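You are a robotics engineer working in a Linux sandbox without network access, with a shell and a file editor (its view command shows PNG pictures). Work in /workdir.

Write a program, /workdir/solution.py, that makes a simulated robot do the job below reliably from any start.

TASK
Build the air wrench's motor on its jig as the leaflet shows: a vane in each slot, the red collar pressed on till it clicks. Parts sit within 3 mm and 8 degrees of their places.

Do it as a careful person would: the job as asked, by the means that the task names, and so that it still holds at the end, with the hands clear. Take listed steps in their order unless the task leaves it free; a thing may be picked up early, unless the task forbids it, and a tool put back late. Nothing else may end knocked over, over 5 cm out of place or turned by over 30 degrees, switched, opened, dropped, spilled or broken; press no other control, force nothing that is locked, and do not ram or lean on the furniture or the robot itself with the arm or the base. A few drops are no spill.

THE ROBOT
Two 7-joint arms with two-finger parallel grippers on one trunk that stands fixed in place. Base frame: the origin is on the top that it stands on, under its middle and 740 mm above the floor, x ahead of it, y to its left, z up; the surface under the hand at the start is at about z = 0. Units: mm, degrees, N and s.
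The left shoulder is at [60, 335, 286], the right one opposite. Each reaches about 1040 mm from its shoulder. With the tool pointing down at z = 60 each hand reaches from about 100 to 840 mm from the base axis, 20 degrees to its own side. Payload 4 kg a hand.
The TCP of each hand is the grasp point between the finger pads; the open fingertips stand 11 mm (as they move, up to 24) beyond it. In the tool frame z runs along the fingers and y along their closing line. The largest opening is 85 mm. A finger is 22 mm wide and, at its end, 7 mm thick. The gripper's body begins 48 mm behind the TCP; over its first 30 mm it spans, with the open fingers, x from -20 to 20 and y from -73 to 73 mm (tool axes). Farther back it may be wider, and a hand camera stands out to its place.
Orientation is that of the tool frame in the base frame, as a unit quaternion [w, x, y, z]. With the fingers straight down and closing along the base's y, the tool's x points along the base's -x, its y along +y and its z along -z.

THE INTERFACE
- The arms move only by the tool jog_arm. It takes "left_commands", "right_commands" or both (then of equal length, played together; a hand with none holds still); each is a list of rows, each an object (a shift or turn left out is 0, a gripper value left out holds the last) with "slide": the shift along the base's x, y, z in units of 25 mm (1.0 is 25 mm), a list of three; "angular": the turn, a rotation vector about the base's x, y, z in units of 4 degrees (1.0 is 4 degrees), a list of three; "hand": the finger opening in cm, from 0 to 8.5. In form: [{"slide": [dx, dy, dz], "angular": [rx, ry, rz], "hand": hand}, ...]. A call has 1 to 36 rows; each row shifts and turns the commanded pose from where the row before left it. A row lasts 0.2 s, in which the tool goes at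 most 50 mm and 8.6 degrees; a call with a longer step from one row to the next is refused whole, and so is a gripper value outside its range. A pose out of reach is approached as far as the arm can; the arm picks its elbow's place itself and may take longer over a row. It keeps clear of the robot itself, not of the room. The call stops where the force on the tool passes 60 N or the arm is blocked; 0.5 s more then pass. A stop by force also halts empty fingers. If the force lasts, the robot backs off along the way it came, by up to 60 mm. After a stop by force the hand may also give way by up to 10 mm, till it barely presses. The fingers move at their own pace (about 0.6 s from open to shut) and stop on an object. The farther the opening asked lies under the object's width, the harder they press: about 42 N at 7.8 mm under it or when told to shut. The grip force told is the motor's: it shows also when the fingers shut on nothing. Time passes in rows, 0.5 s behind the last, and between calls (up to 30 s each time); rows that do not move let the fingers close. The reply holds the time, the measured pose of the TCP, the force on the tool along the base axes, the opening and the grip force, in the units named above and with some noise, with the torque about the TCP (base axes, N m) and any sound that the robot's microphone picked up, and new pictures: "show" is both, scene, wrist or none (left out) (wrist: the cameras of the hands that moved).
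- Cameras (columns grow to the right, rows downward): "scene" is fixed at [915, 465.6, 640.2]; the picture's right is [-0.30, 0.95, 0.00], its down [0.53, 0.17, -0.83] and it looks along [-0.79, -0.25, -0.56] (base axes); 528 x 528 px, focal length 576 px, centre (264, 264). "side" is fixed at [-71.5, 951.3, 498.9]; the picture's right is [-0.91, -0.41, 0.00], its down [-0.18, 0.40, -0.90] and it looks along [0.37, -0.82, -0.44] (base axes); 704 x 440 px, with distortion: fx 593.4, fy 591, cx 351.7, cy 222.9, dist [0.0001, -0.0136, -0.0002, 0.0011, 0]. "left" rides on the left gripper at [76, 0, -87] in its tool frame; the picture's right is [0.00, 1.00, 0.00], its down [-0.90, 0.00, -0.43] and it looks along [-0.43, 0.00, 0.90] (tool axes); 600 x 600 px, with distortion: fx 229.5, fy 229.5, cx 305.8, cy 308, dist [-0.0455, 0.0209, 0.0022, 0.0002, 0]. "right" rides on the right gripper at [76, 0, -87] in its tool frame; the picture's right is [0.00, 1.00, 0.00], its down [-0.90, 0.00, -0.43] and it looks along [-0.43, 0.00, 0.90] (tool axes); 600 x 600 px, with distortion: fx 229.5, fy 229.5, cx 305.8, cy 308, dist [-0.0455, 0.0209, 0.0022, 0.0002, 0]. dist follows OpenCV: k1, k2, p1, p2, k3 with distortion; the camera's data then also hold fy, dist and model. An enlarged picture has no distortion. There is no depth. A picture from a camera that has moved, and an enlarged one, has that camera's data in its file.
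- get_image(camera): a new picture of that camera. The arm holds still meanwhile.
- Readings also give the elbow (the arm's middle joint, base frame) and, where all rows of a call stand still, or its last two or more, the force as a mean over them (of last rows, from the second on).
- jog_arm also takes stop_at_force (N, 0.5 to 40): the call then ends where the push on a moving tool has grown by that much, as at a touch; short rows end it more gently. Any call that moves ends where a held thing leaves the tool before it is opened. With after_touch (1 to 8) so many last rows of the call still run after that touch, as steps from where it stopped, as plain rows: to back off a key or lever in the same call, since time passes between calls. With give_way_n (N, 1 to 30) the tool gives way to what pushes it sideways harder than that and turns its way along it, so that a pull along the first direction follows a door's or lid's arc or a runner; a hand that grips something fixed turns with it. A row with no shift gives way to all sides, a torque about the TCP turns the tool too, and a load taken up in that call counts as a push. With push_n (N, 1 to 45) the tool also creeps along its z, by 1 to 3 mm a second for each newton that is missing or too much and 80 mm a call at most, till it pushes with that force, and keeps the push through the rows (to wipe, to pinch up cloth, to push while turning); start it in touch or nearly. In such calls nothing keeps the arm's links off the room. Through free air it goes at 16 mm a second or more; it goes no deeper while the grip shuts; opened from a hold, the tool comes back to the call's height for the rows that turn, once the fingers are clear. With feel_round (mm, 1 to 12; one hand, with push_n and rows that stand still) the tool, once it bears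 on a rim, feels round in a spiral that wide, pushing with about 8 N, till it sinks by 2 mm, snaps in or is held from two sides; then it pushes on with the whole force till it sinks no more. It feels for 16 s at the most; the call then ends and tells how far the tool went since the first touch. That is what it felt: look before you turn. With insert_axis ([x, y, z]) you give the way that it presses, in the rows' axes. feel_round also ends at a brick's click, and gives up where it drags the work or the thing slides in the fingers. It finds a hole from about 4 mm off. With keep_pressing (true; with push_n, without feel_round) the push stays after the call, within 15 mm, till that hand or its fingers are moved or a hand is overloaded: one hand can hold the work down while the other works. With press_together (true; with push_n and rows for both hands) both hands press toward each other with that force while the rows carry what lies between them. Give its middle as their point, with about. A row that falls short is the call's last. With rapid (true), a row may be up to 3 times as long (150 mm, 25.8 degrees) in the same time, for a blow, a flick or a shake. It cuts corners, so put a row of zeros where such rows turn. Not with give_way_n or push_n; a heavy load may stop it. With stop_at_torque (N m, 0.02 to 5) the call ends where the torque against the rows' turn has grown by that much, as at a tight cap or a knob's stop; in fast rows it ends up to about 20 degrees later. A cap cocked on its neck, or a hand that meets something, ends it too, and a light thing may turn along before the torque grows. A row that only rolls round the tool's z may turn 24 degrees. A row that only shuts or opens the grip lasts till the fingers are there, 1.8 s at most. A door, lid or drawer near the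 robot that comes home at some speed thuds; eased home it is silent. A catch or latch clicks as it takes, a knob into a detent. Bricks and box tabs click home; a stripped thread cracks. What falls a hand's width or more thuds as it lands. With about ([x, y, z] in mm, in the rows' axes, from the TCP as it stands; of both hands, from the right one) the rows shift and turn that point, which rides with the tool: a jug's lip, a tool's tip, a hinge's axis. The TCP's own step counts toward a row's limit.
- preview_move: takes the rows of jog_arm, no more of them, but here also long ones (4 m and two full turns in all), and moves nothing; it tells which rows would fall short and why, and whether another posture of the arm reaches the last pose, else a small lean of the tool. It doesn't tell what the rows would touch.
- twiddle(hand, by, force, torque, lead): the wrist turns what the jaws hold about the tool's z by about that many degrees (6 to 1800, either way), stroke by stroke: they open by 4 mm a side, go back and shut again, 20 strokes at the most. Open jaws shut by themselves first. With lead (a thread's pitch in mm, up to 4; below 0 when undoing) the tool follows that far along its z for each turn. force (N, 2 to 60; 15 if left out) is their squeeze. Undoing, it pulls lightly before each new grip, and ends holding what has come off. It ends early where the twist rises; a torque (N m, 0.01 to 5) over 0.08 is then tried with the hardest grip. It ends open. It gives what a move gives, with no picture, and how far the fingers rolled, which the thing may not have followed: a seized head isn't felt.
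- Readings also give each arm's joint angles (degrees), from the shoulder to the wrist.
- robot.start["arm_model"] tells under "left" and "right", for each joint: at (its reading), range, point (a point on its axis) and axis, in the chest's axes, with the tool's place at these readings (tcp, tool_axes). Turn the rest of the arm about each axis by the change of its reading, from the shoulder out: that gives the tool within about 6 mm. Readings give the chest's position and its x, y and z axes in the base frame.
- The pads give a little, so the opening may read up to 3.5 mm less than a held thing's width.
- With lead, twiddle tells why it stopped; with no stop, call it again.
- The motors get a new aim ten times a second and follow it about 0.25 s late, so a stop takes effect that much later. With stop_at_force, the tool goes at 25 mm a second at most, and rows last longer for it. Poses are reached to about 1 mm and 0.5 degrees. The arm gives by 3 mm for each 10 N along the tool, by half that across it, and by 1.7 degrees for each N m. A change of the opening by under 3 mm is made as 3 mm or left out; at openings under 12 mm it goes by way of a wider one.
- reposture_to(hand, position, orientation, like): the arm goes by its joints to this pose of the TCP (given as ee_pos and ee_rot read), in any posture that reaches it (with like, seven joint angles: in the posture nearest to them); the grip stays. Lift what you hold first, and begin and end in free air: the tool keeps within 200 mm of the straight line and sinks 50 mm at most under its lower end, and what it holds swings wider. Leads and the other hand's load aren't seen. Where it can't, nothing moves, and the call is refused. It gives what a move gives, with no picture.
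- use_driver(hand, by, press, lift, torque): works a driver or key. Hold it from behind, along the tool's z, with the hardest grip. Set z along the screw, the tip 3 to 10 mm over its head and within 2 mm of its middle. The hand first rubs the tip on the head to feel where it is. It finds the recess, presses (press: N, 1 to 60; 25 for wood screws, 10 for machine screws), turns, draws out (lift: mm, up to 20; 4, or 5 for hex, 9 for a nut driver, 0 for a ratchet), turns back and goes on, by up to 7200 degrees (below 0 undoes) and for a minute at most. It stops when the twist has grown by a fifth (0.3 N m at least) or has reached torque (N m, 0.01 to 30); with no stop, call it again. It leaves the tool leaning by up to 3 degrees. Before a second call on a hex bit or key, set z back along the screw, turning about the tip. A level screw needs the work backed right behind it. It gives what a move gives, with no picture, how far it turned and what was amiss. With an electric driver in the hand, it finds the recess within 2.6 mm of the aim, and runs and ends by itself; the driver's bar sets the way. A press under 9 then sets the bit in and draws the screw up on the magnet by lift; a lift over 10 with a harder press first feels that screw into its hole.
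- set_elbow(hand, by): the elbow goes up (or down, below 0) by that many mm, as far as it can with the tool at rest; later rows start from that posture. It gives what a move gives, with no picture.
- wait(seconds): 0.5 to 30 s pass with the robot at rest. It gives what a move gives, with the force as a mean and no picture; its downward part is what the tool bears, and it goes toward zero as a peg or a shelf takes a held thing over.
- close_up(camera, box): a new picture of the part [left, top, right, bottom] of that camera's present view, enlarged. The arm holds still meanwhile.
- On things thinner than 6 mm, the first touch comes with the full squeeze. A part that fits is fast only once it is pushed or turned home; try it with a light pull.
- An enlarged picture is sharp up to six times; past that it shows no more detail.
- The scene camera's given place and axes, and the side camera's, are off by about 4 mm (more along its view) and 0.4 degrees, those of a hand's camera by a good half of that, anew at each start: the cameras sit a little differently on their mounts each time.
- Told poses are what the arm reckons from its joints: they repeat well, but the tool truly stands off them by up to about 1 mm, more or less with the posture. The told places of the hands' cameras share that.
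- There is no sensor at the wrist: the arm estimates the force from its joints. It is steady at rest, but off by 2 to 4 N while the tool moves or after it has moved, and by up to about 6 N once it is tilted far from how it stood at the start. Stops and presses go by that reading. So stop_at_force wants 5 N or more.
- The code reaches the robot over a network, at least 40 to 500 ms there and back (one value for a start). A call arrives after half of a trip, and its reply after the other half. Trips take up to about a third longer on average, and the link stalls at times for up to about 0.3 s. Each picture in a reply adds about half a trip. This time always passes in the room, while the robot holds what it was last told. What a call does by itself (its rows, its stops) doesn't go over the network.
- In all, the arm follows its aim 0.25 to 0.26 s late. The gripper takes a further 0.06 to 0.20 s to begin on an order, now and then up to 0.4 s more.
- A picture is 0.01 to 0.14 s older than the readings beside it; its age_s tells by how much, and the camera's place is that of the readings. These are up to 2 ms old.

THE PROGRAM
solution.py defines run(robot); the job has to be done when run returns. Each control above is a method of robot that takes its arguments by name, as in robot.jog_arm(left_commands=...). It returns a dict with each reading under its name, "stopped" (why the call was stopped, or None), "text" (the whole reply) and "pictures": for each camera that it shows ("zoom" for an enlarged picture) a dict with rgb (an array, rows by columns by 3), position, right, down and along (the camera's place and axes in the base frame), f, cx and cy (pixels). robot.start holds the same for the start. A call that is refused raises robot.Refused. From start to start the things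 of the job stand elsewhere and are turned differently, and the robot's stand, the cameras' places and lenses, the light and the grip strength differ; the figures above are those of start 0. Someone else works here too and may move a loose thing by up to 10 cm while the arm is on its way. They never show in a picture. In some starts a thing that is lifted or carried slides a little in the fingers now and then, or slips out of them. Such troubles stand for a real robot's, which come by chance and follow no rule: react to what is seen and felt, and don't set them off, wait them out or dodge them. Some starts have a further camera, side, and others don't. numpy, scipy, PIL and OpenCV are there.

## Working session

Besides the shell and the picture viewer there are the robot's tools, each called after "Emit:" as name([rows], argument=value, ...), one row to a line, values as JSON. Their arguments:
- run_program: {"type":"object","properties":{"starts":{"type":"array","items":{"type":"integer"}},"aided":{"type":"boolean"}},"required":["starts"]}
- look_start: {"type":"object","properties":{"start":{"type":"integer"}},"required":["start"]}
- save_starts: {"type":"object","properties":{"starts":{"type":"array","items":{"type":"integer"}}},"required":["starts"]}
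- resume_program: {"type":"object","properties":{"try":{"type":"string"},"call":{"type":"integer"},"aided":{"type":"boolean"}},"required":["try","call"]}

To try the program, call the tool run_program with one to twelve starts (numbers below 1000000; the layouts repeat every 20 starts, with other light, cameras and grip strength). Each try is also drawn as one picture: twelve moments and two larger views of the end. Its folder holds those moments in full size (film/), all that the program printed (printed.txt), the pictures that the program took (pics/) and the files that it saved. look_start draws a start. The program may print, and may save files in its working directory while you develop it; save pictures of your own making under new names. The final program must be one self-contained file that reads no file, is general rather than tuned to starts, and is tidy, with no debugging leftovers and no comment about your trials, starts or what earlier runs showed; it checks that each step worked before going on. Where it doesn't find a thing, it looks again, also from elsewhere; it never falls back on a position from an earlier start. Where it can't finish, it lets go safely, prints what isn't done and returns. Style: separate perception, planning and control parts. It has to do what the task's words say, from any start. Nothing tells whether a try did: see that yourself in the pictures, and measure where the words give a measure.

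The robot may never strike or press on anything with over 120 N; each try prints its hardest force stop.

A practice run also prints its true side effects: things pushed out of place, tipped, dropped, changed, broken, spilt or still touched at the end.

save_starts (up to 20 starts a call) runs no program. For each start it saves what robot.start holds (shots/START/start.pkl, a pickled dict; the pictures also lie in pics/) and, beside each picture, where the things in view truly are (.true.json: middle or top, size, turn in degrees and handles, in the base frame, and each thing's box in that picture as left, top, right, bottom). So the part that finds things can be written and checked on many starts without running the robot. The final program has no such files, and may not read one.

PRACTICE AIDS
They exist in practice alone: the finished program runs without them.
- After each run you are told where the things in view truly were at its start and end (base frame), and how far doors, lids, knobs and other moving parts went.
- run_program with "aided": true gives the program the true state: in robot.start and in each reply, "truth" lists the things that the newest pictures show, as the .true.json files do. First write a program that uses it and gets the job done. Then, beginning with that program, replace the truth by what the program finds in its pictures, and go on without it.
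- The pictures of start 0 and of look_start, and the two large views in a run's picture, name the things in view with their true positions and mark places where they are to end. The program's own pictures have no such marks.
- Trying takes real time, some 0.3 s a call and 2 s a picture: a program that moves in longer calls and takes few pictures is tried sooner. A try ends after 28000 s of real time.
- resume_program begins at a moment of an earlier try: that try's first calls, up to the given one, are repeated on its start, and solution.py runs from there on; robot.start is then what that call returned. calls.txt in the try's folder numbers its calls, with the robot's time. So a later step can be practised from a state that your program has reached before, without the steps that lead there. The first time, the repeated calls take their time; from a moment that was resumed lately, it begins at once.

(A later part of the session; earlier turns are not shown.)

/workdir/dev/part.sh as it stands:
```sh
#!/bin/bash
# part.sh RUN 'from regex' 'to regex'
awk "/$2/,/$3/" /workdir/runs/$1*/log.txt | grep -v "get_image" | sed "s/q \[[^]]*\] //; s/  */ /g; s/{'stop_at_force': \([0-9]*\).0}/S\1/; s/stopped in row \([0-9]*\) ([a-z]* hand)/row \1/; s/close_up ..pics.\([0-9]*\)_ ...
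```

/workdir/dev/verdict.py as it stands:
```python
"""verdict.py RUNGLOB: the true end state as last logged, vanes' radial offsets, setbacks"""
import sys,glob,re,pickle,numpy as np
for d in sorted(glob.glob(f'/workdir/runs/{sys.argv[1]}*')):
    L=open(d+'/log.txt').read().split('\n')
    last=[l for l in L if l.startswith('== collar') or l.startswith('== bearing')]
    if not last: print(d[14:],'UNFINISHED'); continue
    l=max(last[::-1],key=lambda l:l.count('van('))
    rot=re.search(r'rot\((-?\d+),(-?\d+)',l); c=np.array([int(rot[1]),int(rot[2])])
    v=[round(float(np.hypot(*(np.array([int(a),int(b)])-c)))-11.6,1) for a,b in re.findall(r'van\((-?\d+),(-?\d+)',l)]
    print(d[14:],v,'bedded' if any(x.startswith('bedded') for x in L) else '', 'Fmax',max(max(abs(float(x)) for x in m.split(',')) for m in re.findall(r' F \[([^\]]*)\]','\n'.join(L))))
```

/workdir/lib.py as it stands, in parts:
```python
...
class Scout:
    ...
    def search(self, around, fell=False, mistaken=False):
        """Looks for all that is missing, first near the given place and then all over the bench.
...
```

Emit:
run_program(starts=[156,157,159,141,144,145], aided=true)

```text
start 156: the program ran to its end; ended at 736 s after 479 calls; force stops 0; side effects: none; picture: runs/070_start156/film.png
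truly, at the start (base frame, mm): long dowel middle [315.0, 160.0, 54.0], turned -90.0 degrees; bronze end plate middle [29.0, -106.0, 8.0], turned -81.0 degrees; slotted rotor middle [244.0, 307.0, 40.0], turned 84.0 degrees; motor cylinder middle [217.0, 146.0, 24.0], turned 70.0 degrees; fibre vane middle [200.0, -110.0, 30.0], turned -90.0 degrees; fibre vane middle [200.0, -140.0, 30.0], turned -90.0 degrees; fibre vane middle [200.0, -170.0, 30.0], turned -90.0 degrees; fibre vane middle [200.0, -200.0, 30.0], turned -90.0 degrees; fibre vane middle [200.0, -230.0, 30.0], turned -90.0 degrees; fibre vane middle [200.0, -260.0, 30.0], turned -90.0 degrees; alloy end plate middle [111.0, 43.0, 6.0], turned 133.0 degrees; rotor bearing middle [135.0, -220.0, 4.0], turned 144.0 degrees; snap collar middle [391.0, -255.0, 5.0], turned 24.0 degrees; leaflet middle [500.0, 42.0, 133.0], turned -96.0 degrees; tool oil tin middle [607.0, -550.0, 55.0], turned -76.0 degrees; leaflet middle [833.0, -290.0, 133.0], turned 90.0 degrees
truly, at the end (base frame, mm): long dowel middle [268.0, 9.0, 60.0], turned -89.0 degrees; bronze end plate middle [245.0, 10.0, 38.0], turned -90.0 degrees; slotted rotor middle [245.0, 10.0, 73.0], turned 90.0 degrees; motor cylinder middle [245.0, 9.0, 66.0], turned -91.0 degrees; fibre vane middle [235.0, 16.0, 67.0], turned -30.0 degrees; fibre vane middle [235.0, 4.0, 67.0], turned -150.0 degrees; fibre vane middle [245.0, 21.0, 67.0], turned -91.0 degrees; fibre vane middle [245.0, -3.0, 67.0], turned -88.0 degrees; fibre vane middle [255.0, 15.0, 67.0], turned 30.0 degrees; fibre vane middle [255.0, 4.0, 67.0], turned -30.0 degrees; alloy end plate middle [245.0, 10.0, 95.0], turned -94.0 degrees; rotor bearing middle [245.0, 10.0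, 97.0], turned 158.0 degrees; snap collar middle [245.0, 10.0, 106.0], turned 24.0 degrees
The motor is built.

start 157: the program ran to its end; ended at 708 s after 457 calls; force stops 0; side effects: none; picture: runs/070_start157/film.png
truly, at the start (base frame, mm): long dowel middle [315.0, 160.0, 54.0], turned -90.0 degrees; bronze end plate middle [350.0, 33.0, 8.0], turned 54.0 degrees; slotted rotor middle [288.0, 327.0, 40.0], turned -33.0 degrees; motor cylinder middle [114.0, 149.0, 24.0], turned -59.0 degrees; fibre vane middle [200.0, -110.0, 30.0], turned -90.0 degrees; fibre vane middle [200.0, -140.0, 30.0], turned -90.0 degrees; fibre vane middle [200.0, -170.0, 30.0], turned -90.0 degrees; fibre vane middle [200.0, -200.0, 30.0], turned -90.0 degrees; fibre vane middle [200.0, -230.0, 30.0], turned -90.0 degrees; fibre vane middle [200.0, -260.0, 30.0], turned -90.0 degrees; alloy end plate middle [104.0, 14.0, 6.0], turned 12.0 degrees; rotor bearing middle [152.0, -56.0, 4.0], turned 61.0 degrees; snap collar middle [254.0, -95.0, 5.0], turned -91.0 degrees; leaflet middle [511.0, 58.0, 133.0], turned -90.0 degrees; tool oil tin middle [607.0, -550.0, 55.0], turned -76.0 degrees
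truly, at the end (base frame, mm): long dowel middle [268.0, 10.0, 60.0], turned -89.0 degrees; bronze end plate middle [245.0, 10.0, 38.0], turned -89.0 degrees; slotted rotor middle [245.0, 10.0, 73.0], turned -90.0 degrees; motor cylinder middle [245.0, 10.0, 66.0], turned -89.0 degrees; fibre vane middle [235.0, 16.0, 67.0], turned -31.0 degrees; fibre vane middle [235.0, 4.0, 67.0], turned -152.0 degrees; fibre vane middle [246.0, 23.0, 67.0], turned -89.0 degrees; fibre vane middle [245.0, -2.0, 67.0], turned -92.0 degrees; fibre vane middle [255.0, 15.0, 67.0], turned 28.0 degrees; fibre vane middle [255.0, 4.0, 67.0], turned -32.0 degrees; alloy end plate middle [245.0, 9.0, 95.0], turned -88.0 degrees; rotor bearing middle [245.0, 9.0, 97.0], turned 61.0 degrees; snap collar middle [245.0, 10.0, 106.0], turned -76.0 degrees
alloy end plate: it isn't where it was
The motor is built.

start 159: the program ran to its end; ended at 692 s after 493 calls; force stops 0; side effects: none; picture: runs/070_start159/film.png
truly, at the start (base frame, mm): long dowel middle [315.0, 160.0, 54.0], turned -90.0 degrees; bronze end plate middle [125.0, -11.0, 8.0], turned 171.0 degrees; slotted rotor middle [240.0, -64.0, 40.0], turned -62.0 degrees; motor cylinder middle [28.0, 193.0, 24.0], turned 71.0 degrees; fibre vane middle [200.0, -110.0, 30.0], turned -90.0 degrees; fibre vane middle [200.0, -140.0, 30.0], turned -90.0 degrees; fibre vane middle [200.0, -170.0, 30.0], turned -90.0 degrees; fibre vane middle [200.0, -200.0, 30.0], turned -90.0 degrees; fibre vane middle [200.0, -230.0, 30.0], turned -90.0 degrees; fibre vane middle [200.0, -260.0, 30.0], turned -90.0 degrees; alloy end plate middle [311.0, -145.0, 6.0], turned -100.0 degrees; rotor bearing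 middle [351.0, -22.0, 4.0], turned 93.0 degrees; snap collar middle [304.0, -373.0, 5.0], turned 90.0 degrees; tool oil tin middle [607.0, -550.0, 55.0], turned -76.0 degrees; leaflet middle [540.0, -107.0, 133.0], turned -88.0 degrees
truly, at the end (base frame, mm): long dowel middle [268.0, 10.0, 60.0], turned -89.0 degrees; bronze end plate middle [245.0, 10.0, 38.0], turned -89.0 degrees; slotted rotor middle [245.0, 10.0, 73.0], turned -32.0 degrees; motor cylinder middle [245.0, 10.0, 66.0], turned -88.0 degrees; fibre vane middle [234.0, 17.0, 67.0], turned -31.0 degrees; fibre vane middle [245.0, 22.0, 67.0], turned -91.0 degrees; fibre vane middle [255.0, 15.0, 67.0], turned 29.0 degrees; fibre vane middle [256.0, 4.0, 67.0], turned -28.0 degrees; alloy end plate middle [245.0, 10.0, 95.0], turned -90.0 degrees; rotor bearing middle [245.0, 10.0, 97.0], turned 77.0 degrees; snap collar middle [245.0, 10.0, 106.0], turned 150.0 degrees
vane: it slipped out of the fingers
vane: it didn't go in
The motor is built.

start 141: the program ran to its end; ended at 636 s after 460 calls; force stops 0; side effects: none; picture: runs/070_start141/film.png
truly, at the start (base frame, mm): long dowel middle [365.0, 310.0, 54.0], turned -90.0 degrees; bronze end plate middle [158.0, 142.0, 8.0], turned 23.0 degrees; slotted rotor middle [206.0, 450.0, 40.0], turned -36.0 degrees; motor cylinder middle [424.0, 164.0, 24.0], turned -157.0 degrees; fibre vane middle [250.0, 40.0, 30.0], turned -90.0 degrees; fibre vane middle [250.0, 10.0, 30.0], turned -90.0 degrees; fibre vane middle [250.0, -20.0, 30.0], turned -90.0 degrees; fibre vane middle [250.0, -50.0, 30.0], turned -90.0 degrees; fibre vane middle [250.0, -80.0, 30.0], turned -90.0 degrees; fibre vane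 middle [250.0, -110.0, 30.0], turned -90.0 degrees; alloy end plate middle [290.0, -256.0, 6.0], turned 174.0 degrees; rotor bearing middle [369.0, -10.0, 4.0], turned 85.0 degrees; snap collar middle [97.0, -42.0, 5.0], turned 149.0 degrees; leaflet middle [591.0, 134.0, 133.0], turned -86.0 degrees
truly, at the end (base frame, mm): long dowel middle [318.0, 160.0, 60.0], turned -120.0 degrees; bronze end plate middle [295.0, 160.0, 38.0], turned -90.0 degrees; slotted rotor middle [294.0, 160.0, 73.0], turned -90.0 degrees; motor cylinder middle [295.0, 160.0, 66.0], turned -90.0 degrees; fibre vane middle [284.0, 166.0, 67.0], turned -29.0 degrees; fibre vane middle [283.0, 153.0, 67.0], turned 28.0 degrees; fibre vane middle [295.0, 171.0, 67.0], turned -89.0 degrees; fibre vane middle [295.0, 148.0, 67.0], turned -91.0 degrees; fibre vane middle [305.0, 167.0, 67.0], turned 30.0 degrees; fibre vane middle [305.0, 154.0, 67.0], turned -29.0 degrees; alloy end plate middle [295.0, 161.0, 95.0], turned -91.0 degrees; rotor bearing middle [294.0, 160.0, 97.0], turned 102.0 degrees; snap collar middle [294.0, 160.0, 106.0], turned -166.0 degrees
The motor is built.

start 144: the program ran to its end; ended at 630 s after 469 calls; force stops 0; side effects: none; picture: runs/070_start144/film.png
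truly, at the start (base frame, mm): long dowel middle [265.0, 260.0, 54.0], turned -90.0 degrees; bronze end plate middle [139.0, 215.0, 8.0], turned -170.0 degrees; slotted rotor middle [322.0, 175.0, 40.0], turned 31.0 degrees; motor cylinder middle [89.0, 123.0, 24.0], turned 168.0 degrees; fibre vane middle [150.0, -10.0, 30.0], turned -90.0 degrees; fibre vane middle [150.0, -40.0, 30.0], turned -90.0 degrees; fibre vane middle [150.0, -70.0, 30.0], turned -90.0 degrees; fibre vane middle [150.0, -100.0, 30.0], turned -90.0 degrees; fibre vane middle [150.0, -130.0, 30.0], turned -90.0 degrees; fibre vane middle [150.0, -160.0, 30.0], turned -90.0 degrees; alloy end plate middle [253.0, 19.0, 6.0], turned -109.0 degrees; rotor bearing middle [243.0, -69.0, 4.0], turned 72.0 degrees; snap collar middle [261.0, -175.0, 5.0], turned -57.0 degrees; leaflet middle [500.0, 112.0, 133.0], turned -89.0 degrees; tool oil tin middle [557.0, -450.0, 55.0], turned -76.0 degrees
truly, at the end (base frame, mm): long dowel middle [218.0, 111.0, 60.0], turned -90.0 degrees; bronze end plate middle [195.0, 110.0, 38.0], turned -89.0 degrees; slotted rotor middle [195.0, 111.0, 73.0], turned 30.0 degrees; motor cylinder middle [195.0, 110.0, 66.0], turned -89.0 degrees; fibre vane middle [185.0, 116.0, 67.0], turned -30.0 degrees; fibre vane middle [184.0, 104.0, 67.0], turned 29.0 degrees; fibre vane middle [195.0, 123.0, 67.0], turned -90.0 degrees; fibre vane middle [195.0, 98.0, 67.0], turned -90.0 degrees; fibre vane middle [206.0, 117.0, 67.0], turned 30.0 degrees; fibre vane middle [206.0, 105.0, 67.0], turned -28.0 degrees; alloy end plate middle [195.0, 111.0, 95.0], turned -90.0 degrees; rotor bearing middle [195.0, 111.0, 97.0], turned 72.0 degrees; snap collar middle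 [195.0, 111.0, 106.0], turned -43.0 degrees
bronze end plate: the right arm has no way there
bronze end plate: it didn't go in
The motor is built.

start 145: the program ran to its end; ended at 731 s after 458 calls; force stops 0; side effects: none; picture: runs/070_start145/film.png
truly, at the start (base frame, mm): long dowel middle [315.0, 160.0, 54.0], turned -90.0 degrees; bronze end plate middle [258.0, 357.0, 8.0], turned -172.0 degrees; slotted rotor middle [387.0, 203.0, 40.0], turned -40.0 degrees; motor cylinder middle [134.0, 230.0, 24.0], turned 166.0 degrees; fibre vane middle [200.0, -110.0, 30.0], turned -90.0 degrees; fibre vane middle [200.0, -140.0, 30.0], turned -90.0 degrees; fibre vane middle [200.0, -170.0, 30.0], turned -90.0 degrees; fibre vane middle [200.0, -200.0, 30.0], turned -90.0 degrees; fibre vane middle [200.0, -230.0, 30.0], turned -90.0 degrees; fibre vane middle [200.0, -260.0, 30.0], turned -90.0 degrees; alloy end plate middle [473.0, -241.0, 6.0], turned -54.0 degrees; rotor bearing middle [381.0, -131.0, 4.0], turned -95.0 degrees; snap collar middle [274.0, -111.0, 5.0], turned 42.0 degrees; leaflet middle [532.0, 98.0, 133.0], turned -90.0 degrees; tool oil tin middle [607.0, -550.0, 55.0], turned -76.0 degrees
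truly, at the end (base frame, mm): long dowel middle [268.0, 11.0, 60.0], turned -88.0 degrees; bronze end plate middle [245.0, 10.0, 38.0], turned -90.0 degrees; slotted rotor middle [246.0, 11.0, 73.0], turned -89.0 degrees; motor cylinder middle [246.0, 10.0, 66.0], turned -89.0 degrees; fibre vane middle [234.0, 17.0, 67.0], turned -29.0 degrees; fibre vane middle [235.0, 4.0, 67.0], turned -153.0 degrees; fibre vane middle [245.0, 23.0, 67.0], turned -90.0 degrees; fibre vane middle [246.0, -1.0, 67.0], turned -90.0 degrees; fibre vane middle [256.0, 16.0, 67.0], turned 29.0 degrees; fibre vane middle [256.0, 5.0, 67.0], turned -30.0 degrees; alloy end plate middle [246.0, 11.0, 95.0], turned -90.0 degrees; rotor bearing middle [245.0, 11.0, 97.0], turned -93.0 degrees; snap collar middle [246.0, 11.0, 106.0], turned 57.0 degrees
The motor is built.
```

```bash
cd /workdir; python3 dev/verdict.py '0[67][08]*'; grep "^== collar" runs/070_start159/log.txt | cut -c1-600; W=230 dev/part.sh 070_start144 '== bronze' '== rotor' | grep -v "pic [0-9]*$" | sed -e 's/dow(.*//' | head -64
```

```text
060_start1 [0.4, -0.4]  Fmax 3.7
068_start150 [0.9, 0.1, 0.4, 0.4, 0.9, 0.1]  Fmax 41.9
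068_start151 [-0.4, 0.1, -0.6, 0.4, 0.9, 0.1]  Fmax 35.3
068_start152 [-0.4, 1.4, 0.4, 1.4, 0.5, -0.4]  Fmax 31.6
068_start153 [0.5, 0.1, -0.6, 0.4, -0.4, 0.6]  Fmax 35.1
068_start154 [-0.4, 1.4, -0.6, 0.4, -0.4, 1.4]  Fmax 32.4
068_start155 [0.9, 0.9, 0.4, 0.4, 0.1, -1.3]  Fmax 33.5
070_start141 [0.1, 0.9, -0.6, 0.4, 1.4, 0.9]  Fmax 45.8
070_start144 [-0.4, 1.4, 0.4, 1.4, 0.9, 0.9]  Fmax 37.4
070_start145 [0.9, 0.6, 0.4, 0.4, 0.5, 0.9]  Fmax 27.0
070_start156 [0.1, 0.1, -0.6, 1.4, -0.4, 0.1]  Fmax 38.4
070_start157 [0.6, -0.4, 2.4, -0.6, 0.1, -0.4]  Fmax 34.7
070_start159 [1.4, -0.4, 0.4, 1.4, -0.4, 0.9]  Fmax 37.5
== collar 0.0 @459 cpu 42 dow(23,0,60 y1 t1) bro(0,0,38 y1 t0) rot(0,0,73 y58 t0) cyl(0,0,66 y2 t0) van(-11,7,67 y59 t0) van(-10,-5,67 y-60 t0) van(0,12,67 y-1 t0) van(0,-13,67 y-1 t0) van(10,5,67 y119 t0) van(11,-6,67 y62 t0) all(0,1,95 y0 t0) bea(0,1,97 y167 t1)
== bronze end plate 0.0 @103 cpu 15 
plan right 14.1 lean 0 0 width 58 72.0 goal [195.05 110. 30. ] 0
 #104 preview right hand would fall short: row 9 (row 9: the arm would meet the other arm; short by 7.0 mm and 3.0 degrees; another posture of the arm reaches the last pose)
 #106 t136.0 r n8 [300.0, -95.5, 289.7] F [-2.3, -0.9, -0.4] g 27.5 w 0.0 
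 #107 t138.8 reposture_to [299.7, -95.4, 289.3] 
 #108 preview right hand would fall short: row 12 (row 12: the arm would meet the other arm; short by 9.0 mm and 2.0 degrees; another posture of the arm reaches the last pose)
SETBACK the right arm has no way there
== bronze end plate 0.0 @108 cpu 16 
plan right 23.4 lean 20 20 width 58 72.0 goal [195.05 110. 30. ] 0
 #110 t145.9 r n29 7.2 [139.6, 216.6, 156.5] F [0.0, -1.9, 0.8] g 0.0 w 72.0 
 #111 t147.6 set_elbow 39.47 [139.3, 216.8, 156.7] 
 #112 t148.9 r n4 [138.9, 216.6, 47.1] F [-0.7, -0.4, -0.3] g 0.1 w 72.0 
confirm [138.5 214.51 0. ] -80.3 was [138.53 216.2 0. ] -80.17 fit 0.94 colours 1.0
 #115 t150.8 r n4 [139.3, 215.2, 39.8] F [-0.8, -0.3, -1.7] g 0.0 w 72.0 
 #116 t152.6 r n6 S7 [139.2, 215.4, 27.7] F [-0.2, -1.3, -0.5] g 0.1 w 72.0 
 #117 t154.3 r n1 0.0 [139.3, 215.6, 27.9] F [-0.3, -1.0, -0.7] g 34.2 w 57.6 
ref None
 #118 t155.6 r n4 [138.9, 214.9, 47.8] F [-1.1, -1.2, -2.7] g 34.3 w 57.6 
 #120 t165.3 r n36 [274.3, 161.8, 127.1] F [-0.2, -0.5, -4.9] g 35.1 w 57.6 
 #121 t167.4 r n8 [197.3, 130.0, 160.6] F [-0.8, -1.1, -3.4] g 34.7 w 57.6 
 #122 t168.9 set_elbow 32.43 [198.1, 129.7, 159.9] 
 #124 t170.6 r n5 [197.9, 129.5, 143.7] F [-0.7, 0.0, -3.5] g 34.5 w 57.6 
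hold [-8.08 -0.25 26.22] moved [ 0.09 -0.25 -0.49] [0.16 0.49 0.45] fit 0.9 true ([-0.2, -0.5, -0.3], 0) tilt 0.4
mark jig [ 0.17 -0.16 0. ] -0.02 fit 0.76
mark dowel [ 1.11 -5.57 0. ] 0.0 fit 1.0
 #128 t172.9 r n5 [195.8, 106.4, 144.1] F [0.1, -0.1, -4.4] g 35.0 w 57.6 
 #129 t174.7 r n6 S7 [195.2, 105.5, 136.2] F [0.4, -1.5, -3.2] g 34.3 w 57.6 
 #130 t176.2 r n5 S7 [195.0, 105.8, 130.9] F [-0.5, 0.9, 2.6] g 34.3 w 57.6 
hold [-5.99 -0.37 27.57] moved [ 2.09 -0.12 1.35] [ 2.29 15.61 -1.36] fit 0.96 true ([-0.0, -0.4, -0.9], 16) tilt 15.68
 #132 t179.5 r n9 [200.2, 99.3, 132.9] F [-1.7, -0.3, 0.1] g 34.1 w 57.6 
 #133 t180.9 r n4 [199.6, 99.1, 150.3] F [0.7, -1.7, -2.6] g 34.2 w 57.6 
SETBACK it didn't go in
== bronze end plate 0.0 @133 cpu 19 
 #135 t182.5 r n4 [167.4, 161.4, 158.4] F [-1.8, -2.2, -3.3] g 34.1 w 57.6 
 #137 t184.2 r n5 [167.7, 161.0, 142.7] F [-1.4, 0.7, -2.6] g 34.1 w 57.6 
hold [-5.37 -0.53 27.36] moved [ 0.61 -0.16 -0.21] [0.22 3.15 0.18] fit 0.89 true ([0.0, 0.3, -0.4], 3) tilt 3.05
mark jig [-0.1 0. 0. ] -0.02 fit 0.94
mark dowel [ 1.23 -3.06 0. ] 0.0 fit 1.0
 #141 t186.8 r n7 [199.2, 103.2, 142.1] F [-1.5, -0.9, -4.6] g 34.7 w 57.6 
 #142 t188.6 r n6 S7 [199.6, 103.3, 135.9] F [-1.7, -2.3, -3.6] g 35.4 w 57.6 
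 #143 t190.2 r n5 S7 [199.5, 103.0, 128.6] F [-0.4, -0.3, -3.3] g 34.7 w 57.6 
hold [-5.41 -0.61 27.66] moved [-0.04 -0.07 0.3 ] [ 0.11 -0.18 -0.29] fit 0.9 true ([0.2, -0.4, -0.7], 1) tilt 0.27
 #145 t192.5 r n8 S7 [198.1, 106.1, 121.0] F [0.4, -1.2, -3.3] g 34.5 w 57.6 
 #146 t196.7 r n18 S7 [198.7, 105.9, 62.6] F [-0.8, -0.2, -2.1] g 34.3 w 57.6 
 #147 t198.3 r n5 S7 [198.4, 105.9, 59.4] F [-1.2, -0.5, -2.8] g 34.5 w 57.6 
hold [-5.61 -0.56 27.99] moved [-0.2 0.05 0.33] [ 0.23 -0.97 -0.81] fit 0.76 true ([0.3, -0.6, -1.2], 1) tilt 0.95
lowered [195.21 109.98 31.32] [194.95 110. 32.5 ]
 #149 t200.1 r n1 6.7 [198.8, 106.3, 60.2] F [-0.8, -0.3, -0.4] g 0.0 w 67.2 
 #150 t202.7 r n10 [198.4, 106.5, 146.7] F [0.0, 0.2, -1.5] g 0.0 w 67.2 
seat [ 0.1 -0.64 0.51] [-0.3 -0.58 0.13] fit 0.99 colours 0.98
== rotor 30 @151 cpu 21 
```

Emit:
run_program(starts=[146,149,178,163,172,176], aided=true)

```text
start 146: the program ran to its end; ended at 677 s after 444 calls; force stops 0; side effects: none; picture: runs/071_start146/film.png
truly, at the start (base frame, mm): long dowel middle [315.0, 160.0, 54.0], turned -90.0 degrees; bronze end plate middle [298.0, 100.0, 8.0], turned 49.0 degrees; slotted rotor middle [380.0, 134.0, 40.0], turned -39.0 degrees; motor cylinder middle [138.0, 108.0, 24.0], turned -171.0 degrees; fibre vane middle [200.0, -110.0, 30.0], turned -90.0 degrees; fibre vane middle [200.0, -140.0, 30.0], turned -90.0 degrees; fibre vane middle [200.0, -170.0, 30.0], turned -90.0 degrees; fibre vane middle [200.0, -200.0, 30.0], turned -90.0 degrees; fibre vane middle [200.0, -230.0, 30.0], turned -90.0 degrees; fibre vane middle [200.0, -260.0, 30.0], turned -90.0 degrees; alloy end plate middle [261.0, -340.0, 6.0], turned -168.0 degrees; rotor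 bearing middle [338.0, -6.0, 4.0], turned 123.0 degrees; snap collar middle [394.0, -128.0, 5.0], turned -4.0 degrees; leaflet middle [522.0, 49.0, 133.0], turned -90.0 degrees; tool oil tin middle [607.0, -550.0, 55.0], turned -76.0 degrees
truly, at the end (base frame, mm): long dowel middle [268.0, 10.0, 60.0], turned -90.0 degrees; bronze end plate middle [245.0, 10.0, 38.0], turned -90.0 degrees; slotted rotor middle [246.0, 10.0, 73.0], turned -30.0 degrees; motor cylinder middle [246.0, 10.0, 66.0], turned -88.0 degrees; fibre vane middle [235.0, 16.0, 67.0], turned -29.0 degrees; fibre vane middle [235.0, 4.0, 67.0], turned -150.0 degrees; fibre vane middle [246.0, 21.0, 67.0], turned -91.0 degrees; fibre vane middle [246.0, -1.0, 67.0], turned -90.0 degrees; fibre vane middle [256.0, 16.0, 67.0], turned 28.0 degrees; fibre vane middle [256.0, 4.0, 67.0], turned -31.0 degrees; alloy end plate middle [246.0, 10.0, 95.0], turned -90.0 degrees; rotor bearing middle [246.0, 10.0, 97.0], turned 109.0 degrees; snap collar middle [246.0, 10.0, 106.0], turned -4.0 degrees
The motor is built.

start 149: the program ran to its end; ended at 743 s after 489 calls; force stops 0; side effects: none; picture: runs/071_start149/film.png
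truly, at the start (base frame, mm): long dowel middle [315.0, 160.0, 54.0], turned -90.0 degrees; bronze end plate middle [122.0, -24.0, 8.0], turned -162.0 degrees; slotted rotor middle [322.0, -181.0, 40.0], turned -100.0 degrees; motor cylinder middle [141.0, 197.0, 24.0], turned 8.0 degrees; fibre vane middle [200.0, -110.0, 30.0], turned -90.0 degrees; fibre vane middle [200.0, -140.0, 30.0], turned -90.0 degrees; fibre vane middle [200.0, -170.0, 30.0], turned -90.0 degrees; fibre vane middle [200.0, -200.0, 30.0], turned -90.0 degrees; fibre vane middle [200.0, -230.0, 30.0], turned -90.0 degrees; fibre vane middle [200.0, -260.0, 30.0], turned -90.0 degrees; alloy end plate middle [133.0, -186.0, 6.0], turned -38.0 degrees; rotor bearing middle [317.0, 95.0, 4.0], turned 43.0 degrees; snap collar middle [337.0, -198.0, 5.0], turned 49.0 degrees; leaflet middle [550.0, 23.0, 133.0], turned -91.0 degrees; tool oil tin middle [607.0, -550.0, 55.0], turned -76.0 degrees
truly, at the end (base frame, mm): long dowel middle [269.0, 10.0, 60.0], turned -91.0 degrees; bronze end plate middle [245.0, 10.0, 38.0], turned -90.0 degrees; slotted rotor middle [245.0, 10.0, 73.0], turned -91.0 degrees; motor cylinder middle [246.0, 10.0, 66.0], turned -89.0 degrees; fibre vane middle [234.0, 17.0, 67.0], turned -31.0 degrees; fibre vane middle [245.0, -3.0, 67.0], turned -91.0 degrees; fibre vane middle [256.0, 16.0, 67.0], turned 29.0 degrees; fibre vane middle [256.0, 4.0, 67.0], turned -31.0 degrees; alloy end plate middle [246.0, 11.0, 95.0], turned -91.0 degrees; rotor bearing middle [245.0, 11.0, 97.0], turned -2.0 degrees; snap collar middle [245.0, 10.0, 106.0], turned 49.0 degrees
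cylinder: it isn't where it was
cylinder: it didn't go in
The motor is built.

start 178: the program ran to its end; ended at 1045 s after 554 calls; force stops 0; side effects: none; picture: runs/071_start178/film.png
truly, at the start (base frame, mm): long dowel middle [365.0, 310.0, 54.0], turned -90.0 degrees; bronze end plate middle [280.0, 293.0, 8.0], turned 109.0 degrees; slotted rotor middle [444.0, 400.0, 16.0], turned 88.0 degrees; motor cylinder middle [61.0, 222.0, 24.0], turned 8.0 degrees; fibre vane middle [250.0, 40.0, 30.0], turned -90.0 degrees; fibre vane middle [250.0, 10.0, 30.0], turned -90.0 degrees; fibre vane middle [250.0, -20.0, 30.0], turned -90.0 degrees; fibre vane middle [250.0, -50.0, 30.0], turned -90.0 degrees; fibre vane middle [250.0, -80.0, 30.0], turned -90.0 degrees; fibre vane middle [250.0, -110.0, 30.0], turned -90.0 degrees; alloy end plate middle [112.0, 109.0, 6.0], turned 25.0 degrees; rotor bearing middle [393.0, 225.0, 4.0], turned 118.0 degrees; snap collar middle [412.0, 176.0, 5.0], turned -149.0 degrees; leaflet middle [585.0, 226.0, 133.0], turned -96.0 degrees
truly, at the end (base frame, mm): long dowel middle [318.0, 159.0, 60.0], turned -121.0 degrees; bronze end plate middle [295.0, 160.0, 38.0], turned -89.0 degrees; slotted rotor middle [295.0, 159.0, 73.0], turned 90.0 degrees; motor cylinder middle [295.0, 159.0, 66.0], turned -90.0 degrees; fibre vane middle [284.0, 165.0, 67.0], turned -28.0 degrees; fibre vane middle [284.0, 153.0, 67.0], turned 28.0 degrees; fibre vane middle [295.0, 171.0, 67.0], turned -87.0 degrees; fibre vane middle [295.0, 147.0, 67.0], turned -88.0 degrees; fibre vane middle [305.0, 166.0, 67.0], turned 30.0 degrees; fibre vane middle [305.0, 154.0, 67.0], turned -30.0 degrees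; alloy end plate middle [295.0, 159.0, 95.0], turned -90.0 degrees; rotor bearing middle [295.0, 159.0, 97.0], turned 133.0 degrees; snap collar middle [295.0, 159.0, 106.0], turned -135.0 degrees
rotor: it is turned another way
The motor is built.

start 163: the program ran to its end; ended at 834 s after 484 calls; force stops 0; side effects: none; picture: runs/071_start163/film.png
truly, at the start (base frame, mm): long dowel middle [315.0, 160.0, 54.0], turned -90.0 degrees; bronze end plate middle [369.0, 336.0, 8.0], turned 65.0 degrees; slotted rotor middle [323.0, -38.0, 40.0], turned 93.0 degrees; motor cylinder middle [216.0, 354.0, 24.0], turned 130.0 degrees; fibre vane middle [200.0, -110.0, 30.0], turned -90.0 degrees; fibre vane middle [200.0, -140.0, 30.0], turned -90.0 degrees; fibre vane middle [200.0, -170.0, 30.0], turned -90.0 degrees; fibre vane middle [200.0, -200.0, 30.0], turned -90.0 degrees; fibre vane middle [200.0, -230.0, 30.0], turned -90.0 degrees; fibre vane middle [200.0, -260.0, 30.0], turned -90.0 degrees; alloy end plate middle [325.0, -339.0, 6.0], turned -102.0 degrees; rotor bearing middle [379.0, 89.0, 4.0], turned -138.0 degrees; snap collar middle [34.0, -212.0, 5.0], turned -56.0 degrees; leaflet middle [533.0, -1.0, 133.0], turned -92.0 degrees; leaflet middle [833.0, -290.0, 133.0], turned 90.0 degrees; tool oil tin middle [607.0, -550.0, 55.0], turned -76.0 degrees
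truly, at the end (base frame, mm): long dowel middle [268.0, 10.0, 60.0], turned -88.0 degrees; bronze end plate middle [245.0, 10.0, 38.0], turned -90.0 degrees; slotted rotor middle [245.0, 10.0, 73.0], turned 90.0 degrees; motor cylinder middle [246.0, 10.0, 66.0], turned -89.0 degrees; fibre vane middle [234.0, 16.0, 67.0], turned -28.0 degrees; fibre vane middle [234.0, 4.0, 67.0], turned -150.0 degrees; alloy end plate middle [245.0, 10.0, 95.0], turned -88.0 degrees; rotor bearing middle [245.0, 10.0, 97.0], turned -107.0 degrees; snap collar middle [245.0, 10.0, 106.0], turned -56.0 degrees
dowel: it didn't go in
cylinder: it isn't where it was
The motor is built.

start 172: the program ran to its end; ended at 720 s after 478 calls; force stops 0; side effects: none; picture: runs/071_start172/film.png
truly, at the start (base frame, mm): long dowel middle [251.0, -18.0, 54.0], turned -45.0 degrees; bronze end plate middle [352.0, -46.0, 8.0], turned 177.0 degrees; slotted rotor middle [241.0, -148.0, 40.0], turned 45.0 degrees; motor cylinder middle [405.0, -138.0, 24.0], turned -175.0 degrees; fibre vane middle [361.0, -290.0, 30.0], turned -45.0 degrees; fibre vane middle [382.0, -311.0, 30.0], turned -45.0 degrees; fibre vane middle [403.0, -332.0, 30.0], turned -45.0 degrees; fibre vane middle [424.0, -354.0, 30.0], turned -45.0 degrees; fibre vane middle [445.0, -375.0, 30.0], turned -45.0 degrees; fibre vane middle [467.0, -396.0, 30.0], turned -45.0 degrees; alloy end plate middle [348.0, -522.0, 6.0], turned 167.0 degrees; rotor bearing middle [290.0, -268.0, 4.0], turned 132.0 degrees; snap collar middle [300.0, -377.0, 5.0], turned 132.0 degrees; leaflet middle [532.0, 31.0, 133.0], turned -46.0 degrees
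truly, at the end (base frame, mm): long dowel middle [324.0, -157.0, 60.0], turned -77.0 degrees; bronze end plate middle [307.0, -173.0, 38.0], turned -45.0 degrees; slotted rotor middle [307.0, -173.0, 73.0], turned 76.0 degrees; motor cylinder middle [307.0, -173.0, 66.0], turned -44.0 degrees; fibre vane middle [296.0, -177.0, 67.0], turned 16.0 degrees; fibre vane middle [305.0, -184.0, 67.0], turned 79.0 degrees; fibre vane middle [299.0, -165.0, 67.0], turned -46.0 degrees; fibre vane middle [316.0, -182.0, 67.0], turned -44.0 degrees; fibre vane middle [310.0, -162.0, 67.0], turned -105.0 degrees; fibre vane middle [319.0, -170.0, 67.0], turned 17.0 degrees; alloy end plate middle [308.0, -173.0, 95.0], turned -45.0 degrees; rotor bearing middle [308.0, -173.0, 97.0], turned 147.0 degrees; snap collar middle [307.0, -173.0, 106.0], turned 101.0 degrees; leaflet middle [532.0, 31.0, 133.0], turned -46.0 degrees
The motor is built.

start 176: the program ran to its end; ended at 414 s after 220 calls; force stops 0; side effects: none; picture: runs/071_start176/film.png
truly, at the start (base frame, mm): long dowel middle [315.0, 160.0, 54.0], turned -90.0 degrees; bronze end plate middle [29.0, -106.0, 8.0], turned -81.0 degrees; slotted rotor middle [244.0, 307.0, 40.0], turned 84.0 degrees; motor cylinder middle [217.0, 146.0, 24.0], turned 70.0 degrees; fibre vane middle [200.0, -110.0, 30.0], turned -90.0 degrees; fibre vane middle [200.0, -140.0, 30.0], turned -90.0 degrees; fibre vane middle [200.0, -170.0, 30.0], turned -90.0 degrees; fibre vane middle [200.0, -200.0, 30.0], turned -90.0 degrees; fibre vane middle [200.0, -230.0, 30.0], turned -90.0 degrees; fibre vane middle [200.0, -260.0, 30.0], turned -90.0 degrees; alloy end plate middle [111.0,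 43.0, 6.0], turned 133.0 degrees; rotor bearing middle [135.0, -220.0, 4.0], turned 144.0 degrees; snap collar middle [391.0, -255.0, 5.0], turned 24.0 degrees; leaflet middle [500.0, 42.0, 133.0], turned -96.0 degrees; tool oil tin middle [607.0, -550.0, 55.0], turned -76.0 degrees
truly, at the end (base frame, mm): long dowel middle [318.0, 162.0, 54.0], turned -84.0 degrees; bronze end plate middle [29.0, -106.0, 8.0], turned -81.0 degrees; slotted rotor middle [244.0, 307.0, 40.0], turned 84.0 degrees; motor cylinder middle [217.0, 146.0, 24.0], turned 70.0 degrees; fibre vane middle [200.0, -110.0, 30.0], turned -90.0 degrees; fibre vane middle [200.0, -140.0, 30.0], turned -90.0 degrees; fibre vane middle [200.0, -170.0, 30.0], turned -90.0 degrees; fibre vane middle [200.0, -200.0, 30.0], turned -90.0 degrees; fibre vane middle [200.0, -230.0, 30.0], turned -90.0 degrees; fibre vane middle [200.0, -260.0, 30.0], turned -90.0 degrees; alloy end plate middle [111.0, 43.0, 6.0], turned 133.0 degrees; rotor bearing middle [135.0, -220.0, 4.0], turned 144.0 degrees; snap collar middle [391.0, -255.0, 5.0], turned 24.0 degrees
dowel: it slipped out of the fingers
Stopped: can't find the dowel.
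Not built in: dowel, bronze end plate, rotor, cylinder, vane, vane, vane, vane, vane, vane, alloy end plate, bearing, collar.
```

```bash
cd /workdir; python3 dev/verdict.py '071*'; W=230 dev/part.sh 071_start176 '== dowel' 'zzzz' | head -50; grep -n "def find_planted" -A32 src/24_fallen.py
```

```text
071_start146 [0.9, 0.9, -0.6, -0.6, 0.1, 0.1]  Fmax 29.2
071_start149 [0.9, 0.6, -0.6, 2.4, 0.5, 1.4]  Fmax 27.0
071_start163 [0.9, 0.9, 0.4, 3.4, 0.9, 0.9]  Fmax 23.4
071_start172 [0.1, -0.2, -0.6, 1.4, -0.4, 1.4]  Fmax 35.9
071_start176 UNFINISHED
071_start178 [0.9, 0.9, 0.4, 0.4, 0.6, -0.4]  Fmax 34.9
== dowel 0.0 @60 cpu 13 
plan right 0.0 lean 0 0 width 5 19.0 goal [267.86 10.25 14. ] 0
 #62 t99.3 r n14 1.9 [314.4, 159.3, 139.0] F [-0.7, 2.1, 0.5] g 0.0 w 18.7 
 #64 pic 079
confirm [314.96 160.08 8. ] -269.9 was [314.82 159.38 8. ] -269.9 fit 1.0 colours 1.0
 #65 t101.7 r n4 [315.1, 159.5, 131.1] F [-1.2, 0.1, 1.9] g 0.0 w 18.7 
 #66 t104.3 r n9 S7 [315.4, 159.6, 105.6] F [-0.5, 1.7, 1.0] g 0.0 w 18.7 
 #67 t105.6 r n1 0.0 [315.4, 159.6, 105.6] F [-0.4, 1.7, 1.1] g 36.6 w 4.7 
ref None
 #68 t107.2 r n4 [315.0, 159.5, 126.0] F [-1.5, 1.4, -0.7] g 37.1 w 4.7 
 #70 t109.3 r n11 [292.3, 125.3, 135.8] F [-0.2, 1.4, 0.5] g 32.8 w 0.0 row 5: the held thing left the tool; the commanded pose is now the measured one 
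SETBACK it slipped out of the fingers
 #71 t110.7 r n1 1.4 [292.4, 125.4, 136.6] F [0.1, 1.1, 0.6] g 0.2 w 14.0 
== dowel 0.0 @71 cpu 15 
 #73 t114.3 r n12 [277.0, 99.5, 209.9] F [0.1, 1.1, -0.8] g 0.1 w 14.0 
 #74 t115.9 r n1 8.5 [276.9, 99.4, 209.6] F [0.1, 0.7, -0.9] g 0.2 w 85.3 
suspects []
 #77 t118.7 r n1 [276.9, 99.4, 209.6] F [0.0, 0.7, -0.9] g 0.0 w 85.3 
hunches []
suspects []
 #80 t122.0 r n3 [340.3, 64.0, 209.6] F [-1.0, 1.7, 0.8] g 0.2 w 85.3 
hunches []
suspects []
 #83 t125.5 r n5 [339.0, 225.1, 210.0] F [-0.8, 0.7, -0.7] g 0.0 w 85.3 
hunches []
suspects []
 #86 t131.4 r n16 [145.5, 89.6, 209.8] F [0.4, 2.0, 1.2] g 0.1 w 85.3 
hunches []
suspects []
 #89 t137.9 r n19 [329.8, -85.3, 209.8] F [-0.6, 1.3, 0.9] g 0.1 w 85.3 
hunches []
suspects []
 #92 t142.8 r n12 [160.9, 169.8, 209.9] F [-1.5, 0.6, -1.3] g 0.1 w 85.3 
hunches []
suspects []
 #95 t147.0 r n8 [115.9, -100.7, 209.2] F [0.0, 0.9, 0.5] g 0.1 w 85.3 
hunches []
suspects []
 #98 t155.5 r n29 [87.8, -692.7, 219.1] F [1.4, 1.5, 0.0] g 0.0 w 85.3 
 #99 t159.2 reposture_to [88.0, -692.4, 219.5] 
 #101 t164.5 l n21 [323.9, 409.9, 209.9] F [-0.2, 2.0, -0.5] g 0.1 w 85.3 
hunches []
suspects []
 #104 t172.0 l n24 [341.1, -203.0, 208.8] F [1.1, 1.0, -1.2] g 0.1 w 85.3 
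 #105 t173.7 set_elbow 27.63 [341.3, -203.2, 210.5] 
hunches []
suspects []
 #108 t177.9 l n8 [162.0, -149.3, 210.3] F [1.3, -0.9, -0.5] g 0.0 w 85.3 
hunches []
suspects []
139:def find_planted(views, hole):
140-    """The dowel's pose if it stands or leans in the hole with this mouth, else None.
141-
142-    Its flanks mirror the mat, so its top has to be seen from two sides.
143-    """
144-    lines = []
145-    for view in views:
146-        pose, fit = measure(view, DOWEL, upright(hole - [0, 0, 8]), 18, (0,))
147-        if fit > GOOD_FIT and likeness(view, PATTERNS[DOWEL], pose) > 0.05:
148-            lines.append((origin(view.pose), view.rays(view.project(moved(pose, [[0, 0, DOWEL.height]])))[0]))
149-    for (first, ray), (second, other) in combinations(lines, 2):
150-        ranges = np.linalg.lstsq(np.column_stack([ray, -other]), second - first, rcond=None)[0]
151-        tops = np.array([first + ranges[0] * ray, second + ranges[1] * other])
152-        out = tops.mean(axis=0) - hole
153-        if length(tops[0] - tops[1]) < 2 and 0 < DOWEL.height - length(out) < 19:
154-            return screw([*tops.mean(axis=0), *np.degrees(np.cross([0, 0, 1], out / length(out)))]) @ shift(z=-DOWEL.height)
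155-    return None
156-
157-
158-def find_seal(views, around):
159-    """The pose of a bearing that lies or leans near this point, from its blue seal alone. None if there is none."""
160-    blues = [np.argwhere(cv2.erode(view.colours["blue"], np.ones((5, 5))) > 0.9)[::20, ::-1] + 0.5 for view in views]
161-    bundles = [(origin(view.pose), view.rays(pixels)) for view, pixels in zip(views, blues) if len(pixels) > 20]
162-    if len(bundles) < 2:
163-        return None
164-
165-    def errors(values):
166-        to_seal = inverse(screw([*values, 0]))
167-        lines = [(moved(to_seal, eye), rays @ to_seal[:3, :3].T) for eye, rays in bundles]
168-        return np.linalg.norm(np.vstack([eye - eye[2] / rays[:, 2:] * rays for eye, rays in lines]), axis=1) - SEAL_RADIUS
169-
170-    fit = min((least_squares(errors, [*around, *(25 * direction(angle)[:2])], loss="soft_l1") for angle in range(0, 360, 90)),
171-              key=lambda each: each.cost)
```

```bash
cd /workdir && grep -h "^inspect vane" runs/*/log.txt | python3 -c "
import sys,re
for l in sys.stdin:
    a=[float(x) for x in re.search(r'axis \[(.*?)\]',l)[1].split()]
    if abs(a[2])>.8: print(l.strip()[:200])"; grep "^seat\|^== \|^vanes\|^mark rotor" runs/071_start163/log.txt | sed -n '/== vane/,$p' | sed -e 's/dow(.*cyl([^)]*)//' | cut -c1-260; cat dev/verdict.py
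```

```text
inspect vane [279.61  77.12  -0.  ] -> [281.61  73.11  21.5 ] axis [0. 0. 1.] y [0.15 0.99 0.  ] fit 0.73 true ([-0.6, -0.1, 0.5], 0)
inspect vane [ 250.01 -106.65   20.  ] -> [ 250.95 -109.44   26.5 ] axis [0. 0. 1.] y [1.   0.02 0.  ] fit 0.76 true ([0.0, 0.4, 3.5], 5)
inspect vane [ 247.01 -113.24   20.  ] -> [ 251.24 -107.72   40.67] axis [0.1  0.16 0.98] y [-0.5  -0.84  0.19] fit 0.32 true ([-1.2, -2.3, -10.7], 1)
inspect vane [248.97 -12.12  20.  ] -> [250.77 -10.28  29.5 ] axis [0. 0. 1.] fit 0.71 true ([0.2, 0.3, 0.5], 5)
inspect vane [231.49  12.18  89.13] -> [227.45  25.87  49.92] axis [0.4  0.28 0.87] fit -0.05 true ([-21.4, -82.9, -41.9], 75)
inspect vane [ 199.13 -257.7    20.  ] -> [ 199.89 -259.7    29.5 ] axis [0. 0. 1.] fit 0.72 true ([0.1, -0.3, 0.5], 0)
inspect vane [276.58 157.34  89.42] -> [302.38 147.74 187.63] axis [0.16 0.08 0.98] fit 0.0 true ([-52.4, -107.7, -157.6], 0)
inspect vane [246.89  35.8   20.  ] -> [250.    39.33  29.5 ] axis [0. 0. 1.] fit 0.69 true ([0.0, 0.7, 0.5], 0)
inspect vane [247.9    5.53  20.  ] -> [249.66  10.18  29.5 ] axis [0. 0. 1.] fit 0.71 true ([0.3, -0.2, 0.5], 0)
== vane 150 @207 cpu 26 
mark rotor [ 0.25 -0.04  0.  ] 0.14 fit 0.91
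seat [1.57 0.38 0.  ] [0.   0.   1.04] fit 1.0 colours 1.0
== vane -150 @233 cpu 27  van(-11,6,67 y62 t0)
mark rotor [0.25 0.03 0.  ] 0.46 fit 0.74
seat [ 1.85 -0.02  0.  ] [ 0.    0.   -3.53] fit 1.0 colours 1.0
mark rotor [-0.1   0.07  0.  ] 0.14 fit 0.99
vanes {150: 1.2, -150: 1.3} rotor 0.14
== vane 90 @267 cpu 29  van(-11,6,67 y61 t0) van(-11,-6,67 y-60 t0)
mark rotor [0.22 0.12 0.  ] -0.04 fit 1.0
seat [-0.07  0.29  0.  ] [0.   0.   1.19] fit 0.41 colours 0.0
seat [0.01 0.56 0.  ] [0.   0.   2.84] fit 0.93 colours 1.0
== vane -90 @295 cpu 31  van(-11,7,67 y61 t0) van(-11,-6,67 y-61 t0) van(0,12,67 y2 t0)
mark rotor [0.03 0.57 0.  ] -0.04 fit 1.0
seat [ 3.33 -0.64  0.  ] [ 0.    0.   -2.78] fit 1.0 colours 1.0
mark rotor [-0.09  0.37  0.  ] 0.29 fit 0.99
vanes {150: 1.2, -150: 1.4, 90: 0.1, -90: 3.1} rotor 0.29
== vane 30 @324 cpu 33  van(-11,7,67 y61 t0) van(-11,-6,67 y-60 t0) van(0,12,67 y2 t0) van(-1,-15,67 y-3 t0)
mark rotor [0.12 0.27 0.  ] 0.41 fit 0.94
seat [ 0.91 -0.04  0.  ] [0.   0.   0.12] fit 1.0 colours 1.0
== vane -30 @348 cpu 34  van(-11,7,67 y61 t0) van(-11,-6,67 y-60 t0) van(0,12,67 y2 t0) van(-1,-15,67 y-3 t0) van(10,6,67 y120 t0)
mark rotor [-0.14  0.22  0.  ] 0.13 fit 1.0
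seat [ 1.48 -0.    0.  ] [ 0.    0.   -1.38] fit 1.0 colours 1.0
== alloy end plate 0.0 @373 cpu 36  van(-11,6,67 y62 t0) van(-11,-6,67 y-60 t0) van(0,12,67 y2 t0) van(0,-15,67 y-2 t0) van(11,6,67 y120 t0) van(11,-6,67 y58 t0)
seat [0.66 0.45 0.35] [-0.44 -0.31 -0.16] fit 0.99 colours 0.66
== bearing 0.0 @405 cpu 39  van(-11,6,67 y62 t0) van(-11,-6,67 y-60 t0) van(-0,12,67 y2 t0) van(-0,-15,67 y-2 t0) van(11,6,67 y120 t0) van(11,-6,67 y58 t0) all(1,-0,95 y1 t0)
seat [ 0.47 -0.72  0.  ] [0. 0. 0.] fit 0.99 colours 0.88
== collar 0.0 @444 cpu 41  van(-11,6,67 y62 t0) van(-11,-6,67 y-60 t0) van(-0,12,67 y2 t0) van(-0,-15,67 y-2 t0) van(11,6,67 y120 t0) van(11,-6,67 y58 t0) all(-0,-0,95 y2 t0) bea(-0,-1,97 y-17 t0)
seat [ 0.27 -0.17  0.  ] [0. 0. 0.] fit 0.86 colours 0.97
"""verdict.py RUNGLOB: the true end state as last logged, vanes' radial offsets, setbacks"""
import sys,glob,re,pickle,numpy as np
for d in sorted(glob.glob(f'/workdir/runs/{sys.argv[1]}*')):
    L=open(d+'/log.txt').read().split('\n')
    last=[l for l in L if l.startswith('== collar') or l.startswith('== bearing')]
    if not last: print(d[14:],'UNFINISHED'); continue
    l=max(last[::-1],key=lambda l:l.count('van('))
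    rot=re.search(r'rot\((-?\d+),(-?\d+)',l); c=np.array([int(rot[1]),int(rot[2])])
    v=[round(float(np.hypot(*(np.array([int(a),int(b)])-c)))-11.6,1) for a,b in re.findall(r'van\((-?\d+),(-?\d+)',l)]
    print(d[14:],v,'bedded' if any(x.startswith('bedded') for x in L) else '', 'Fmax',max(max(abs(float(x)) for x in m.split(',')) for m in re.findall(r' F \[([^\]]*)\]','\n'.join(L))))
```

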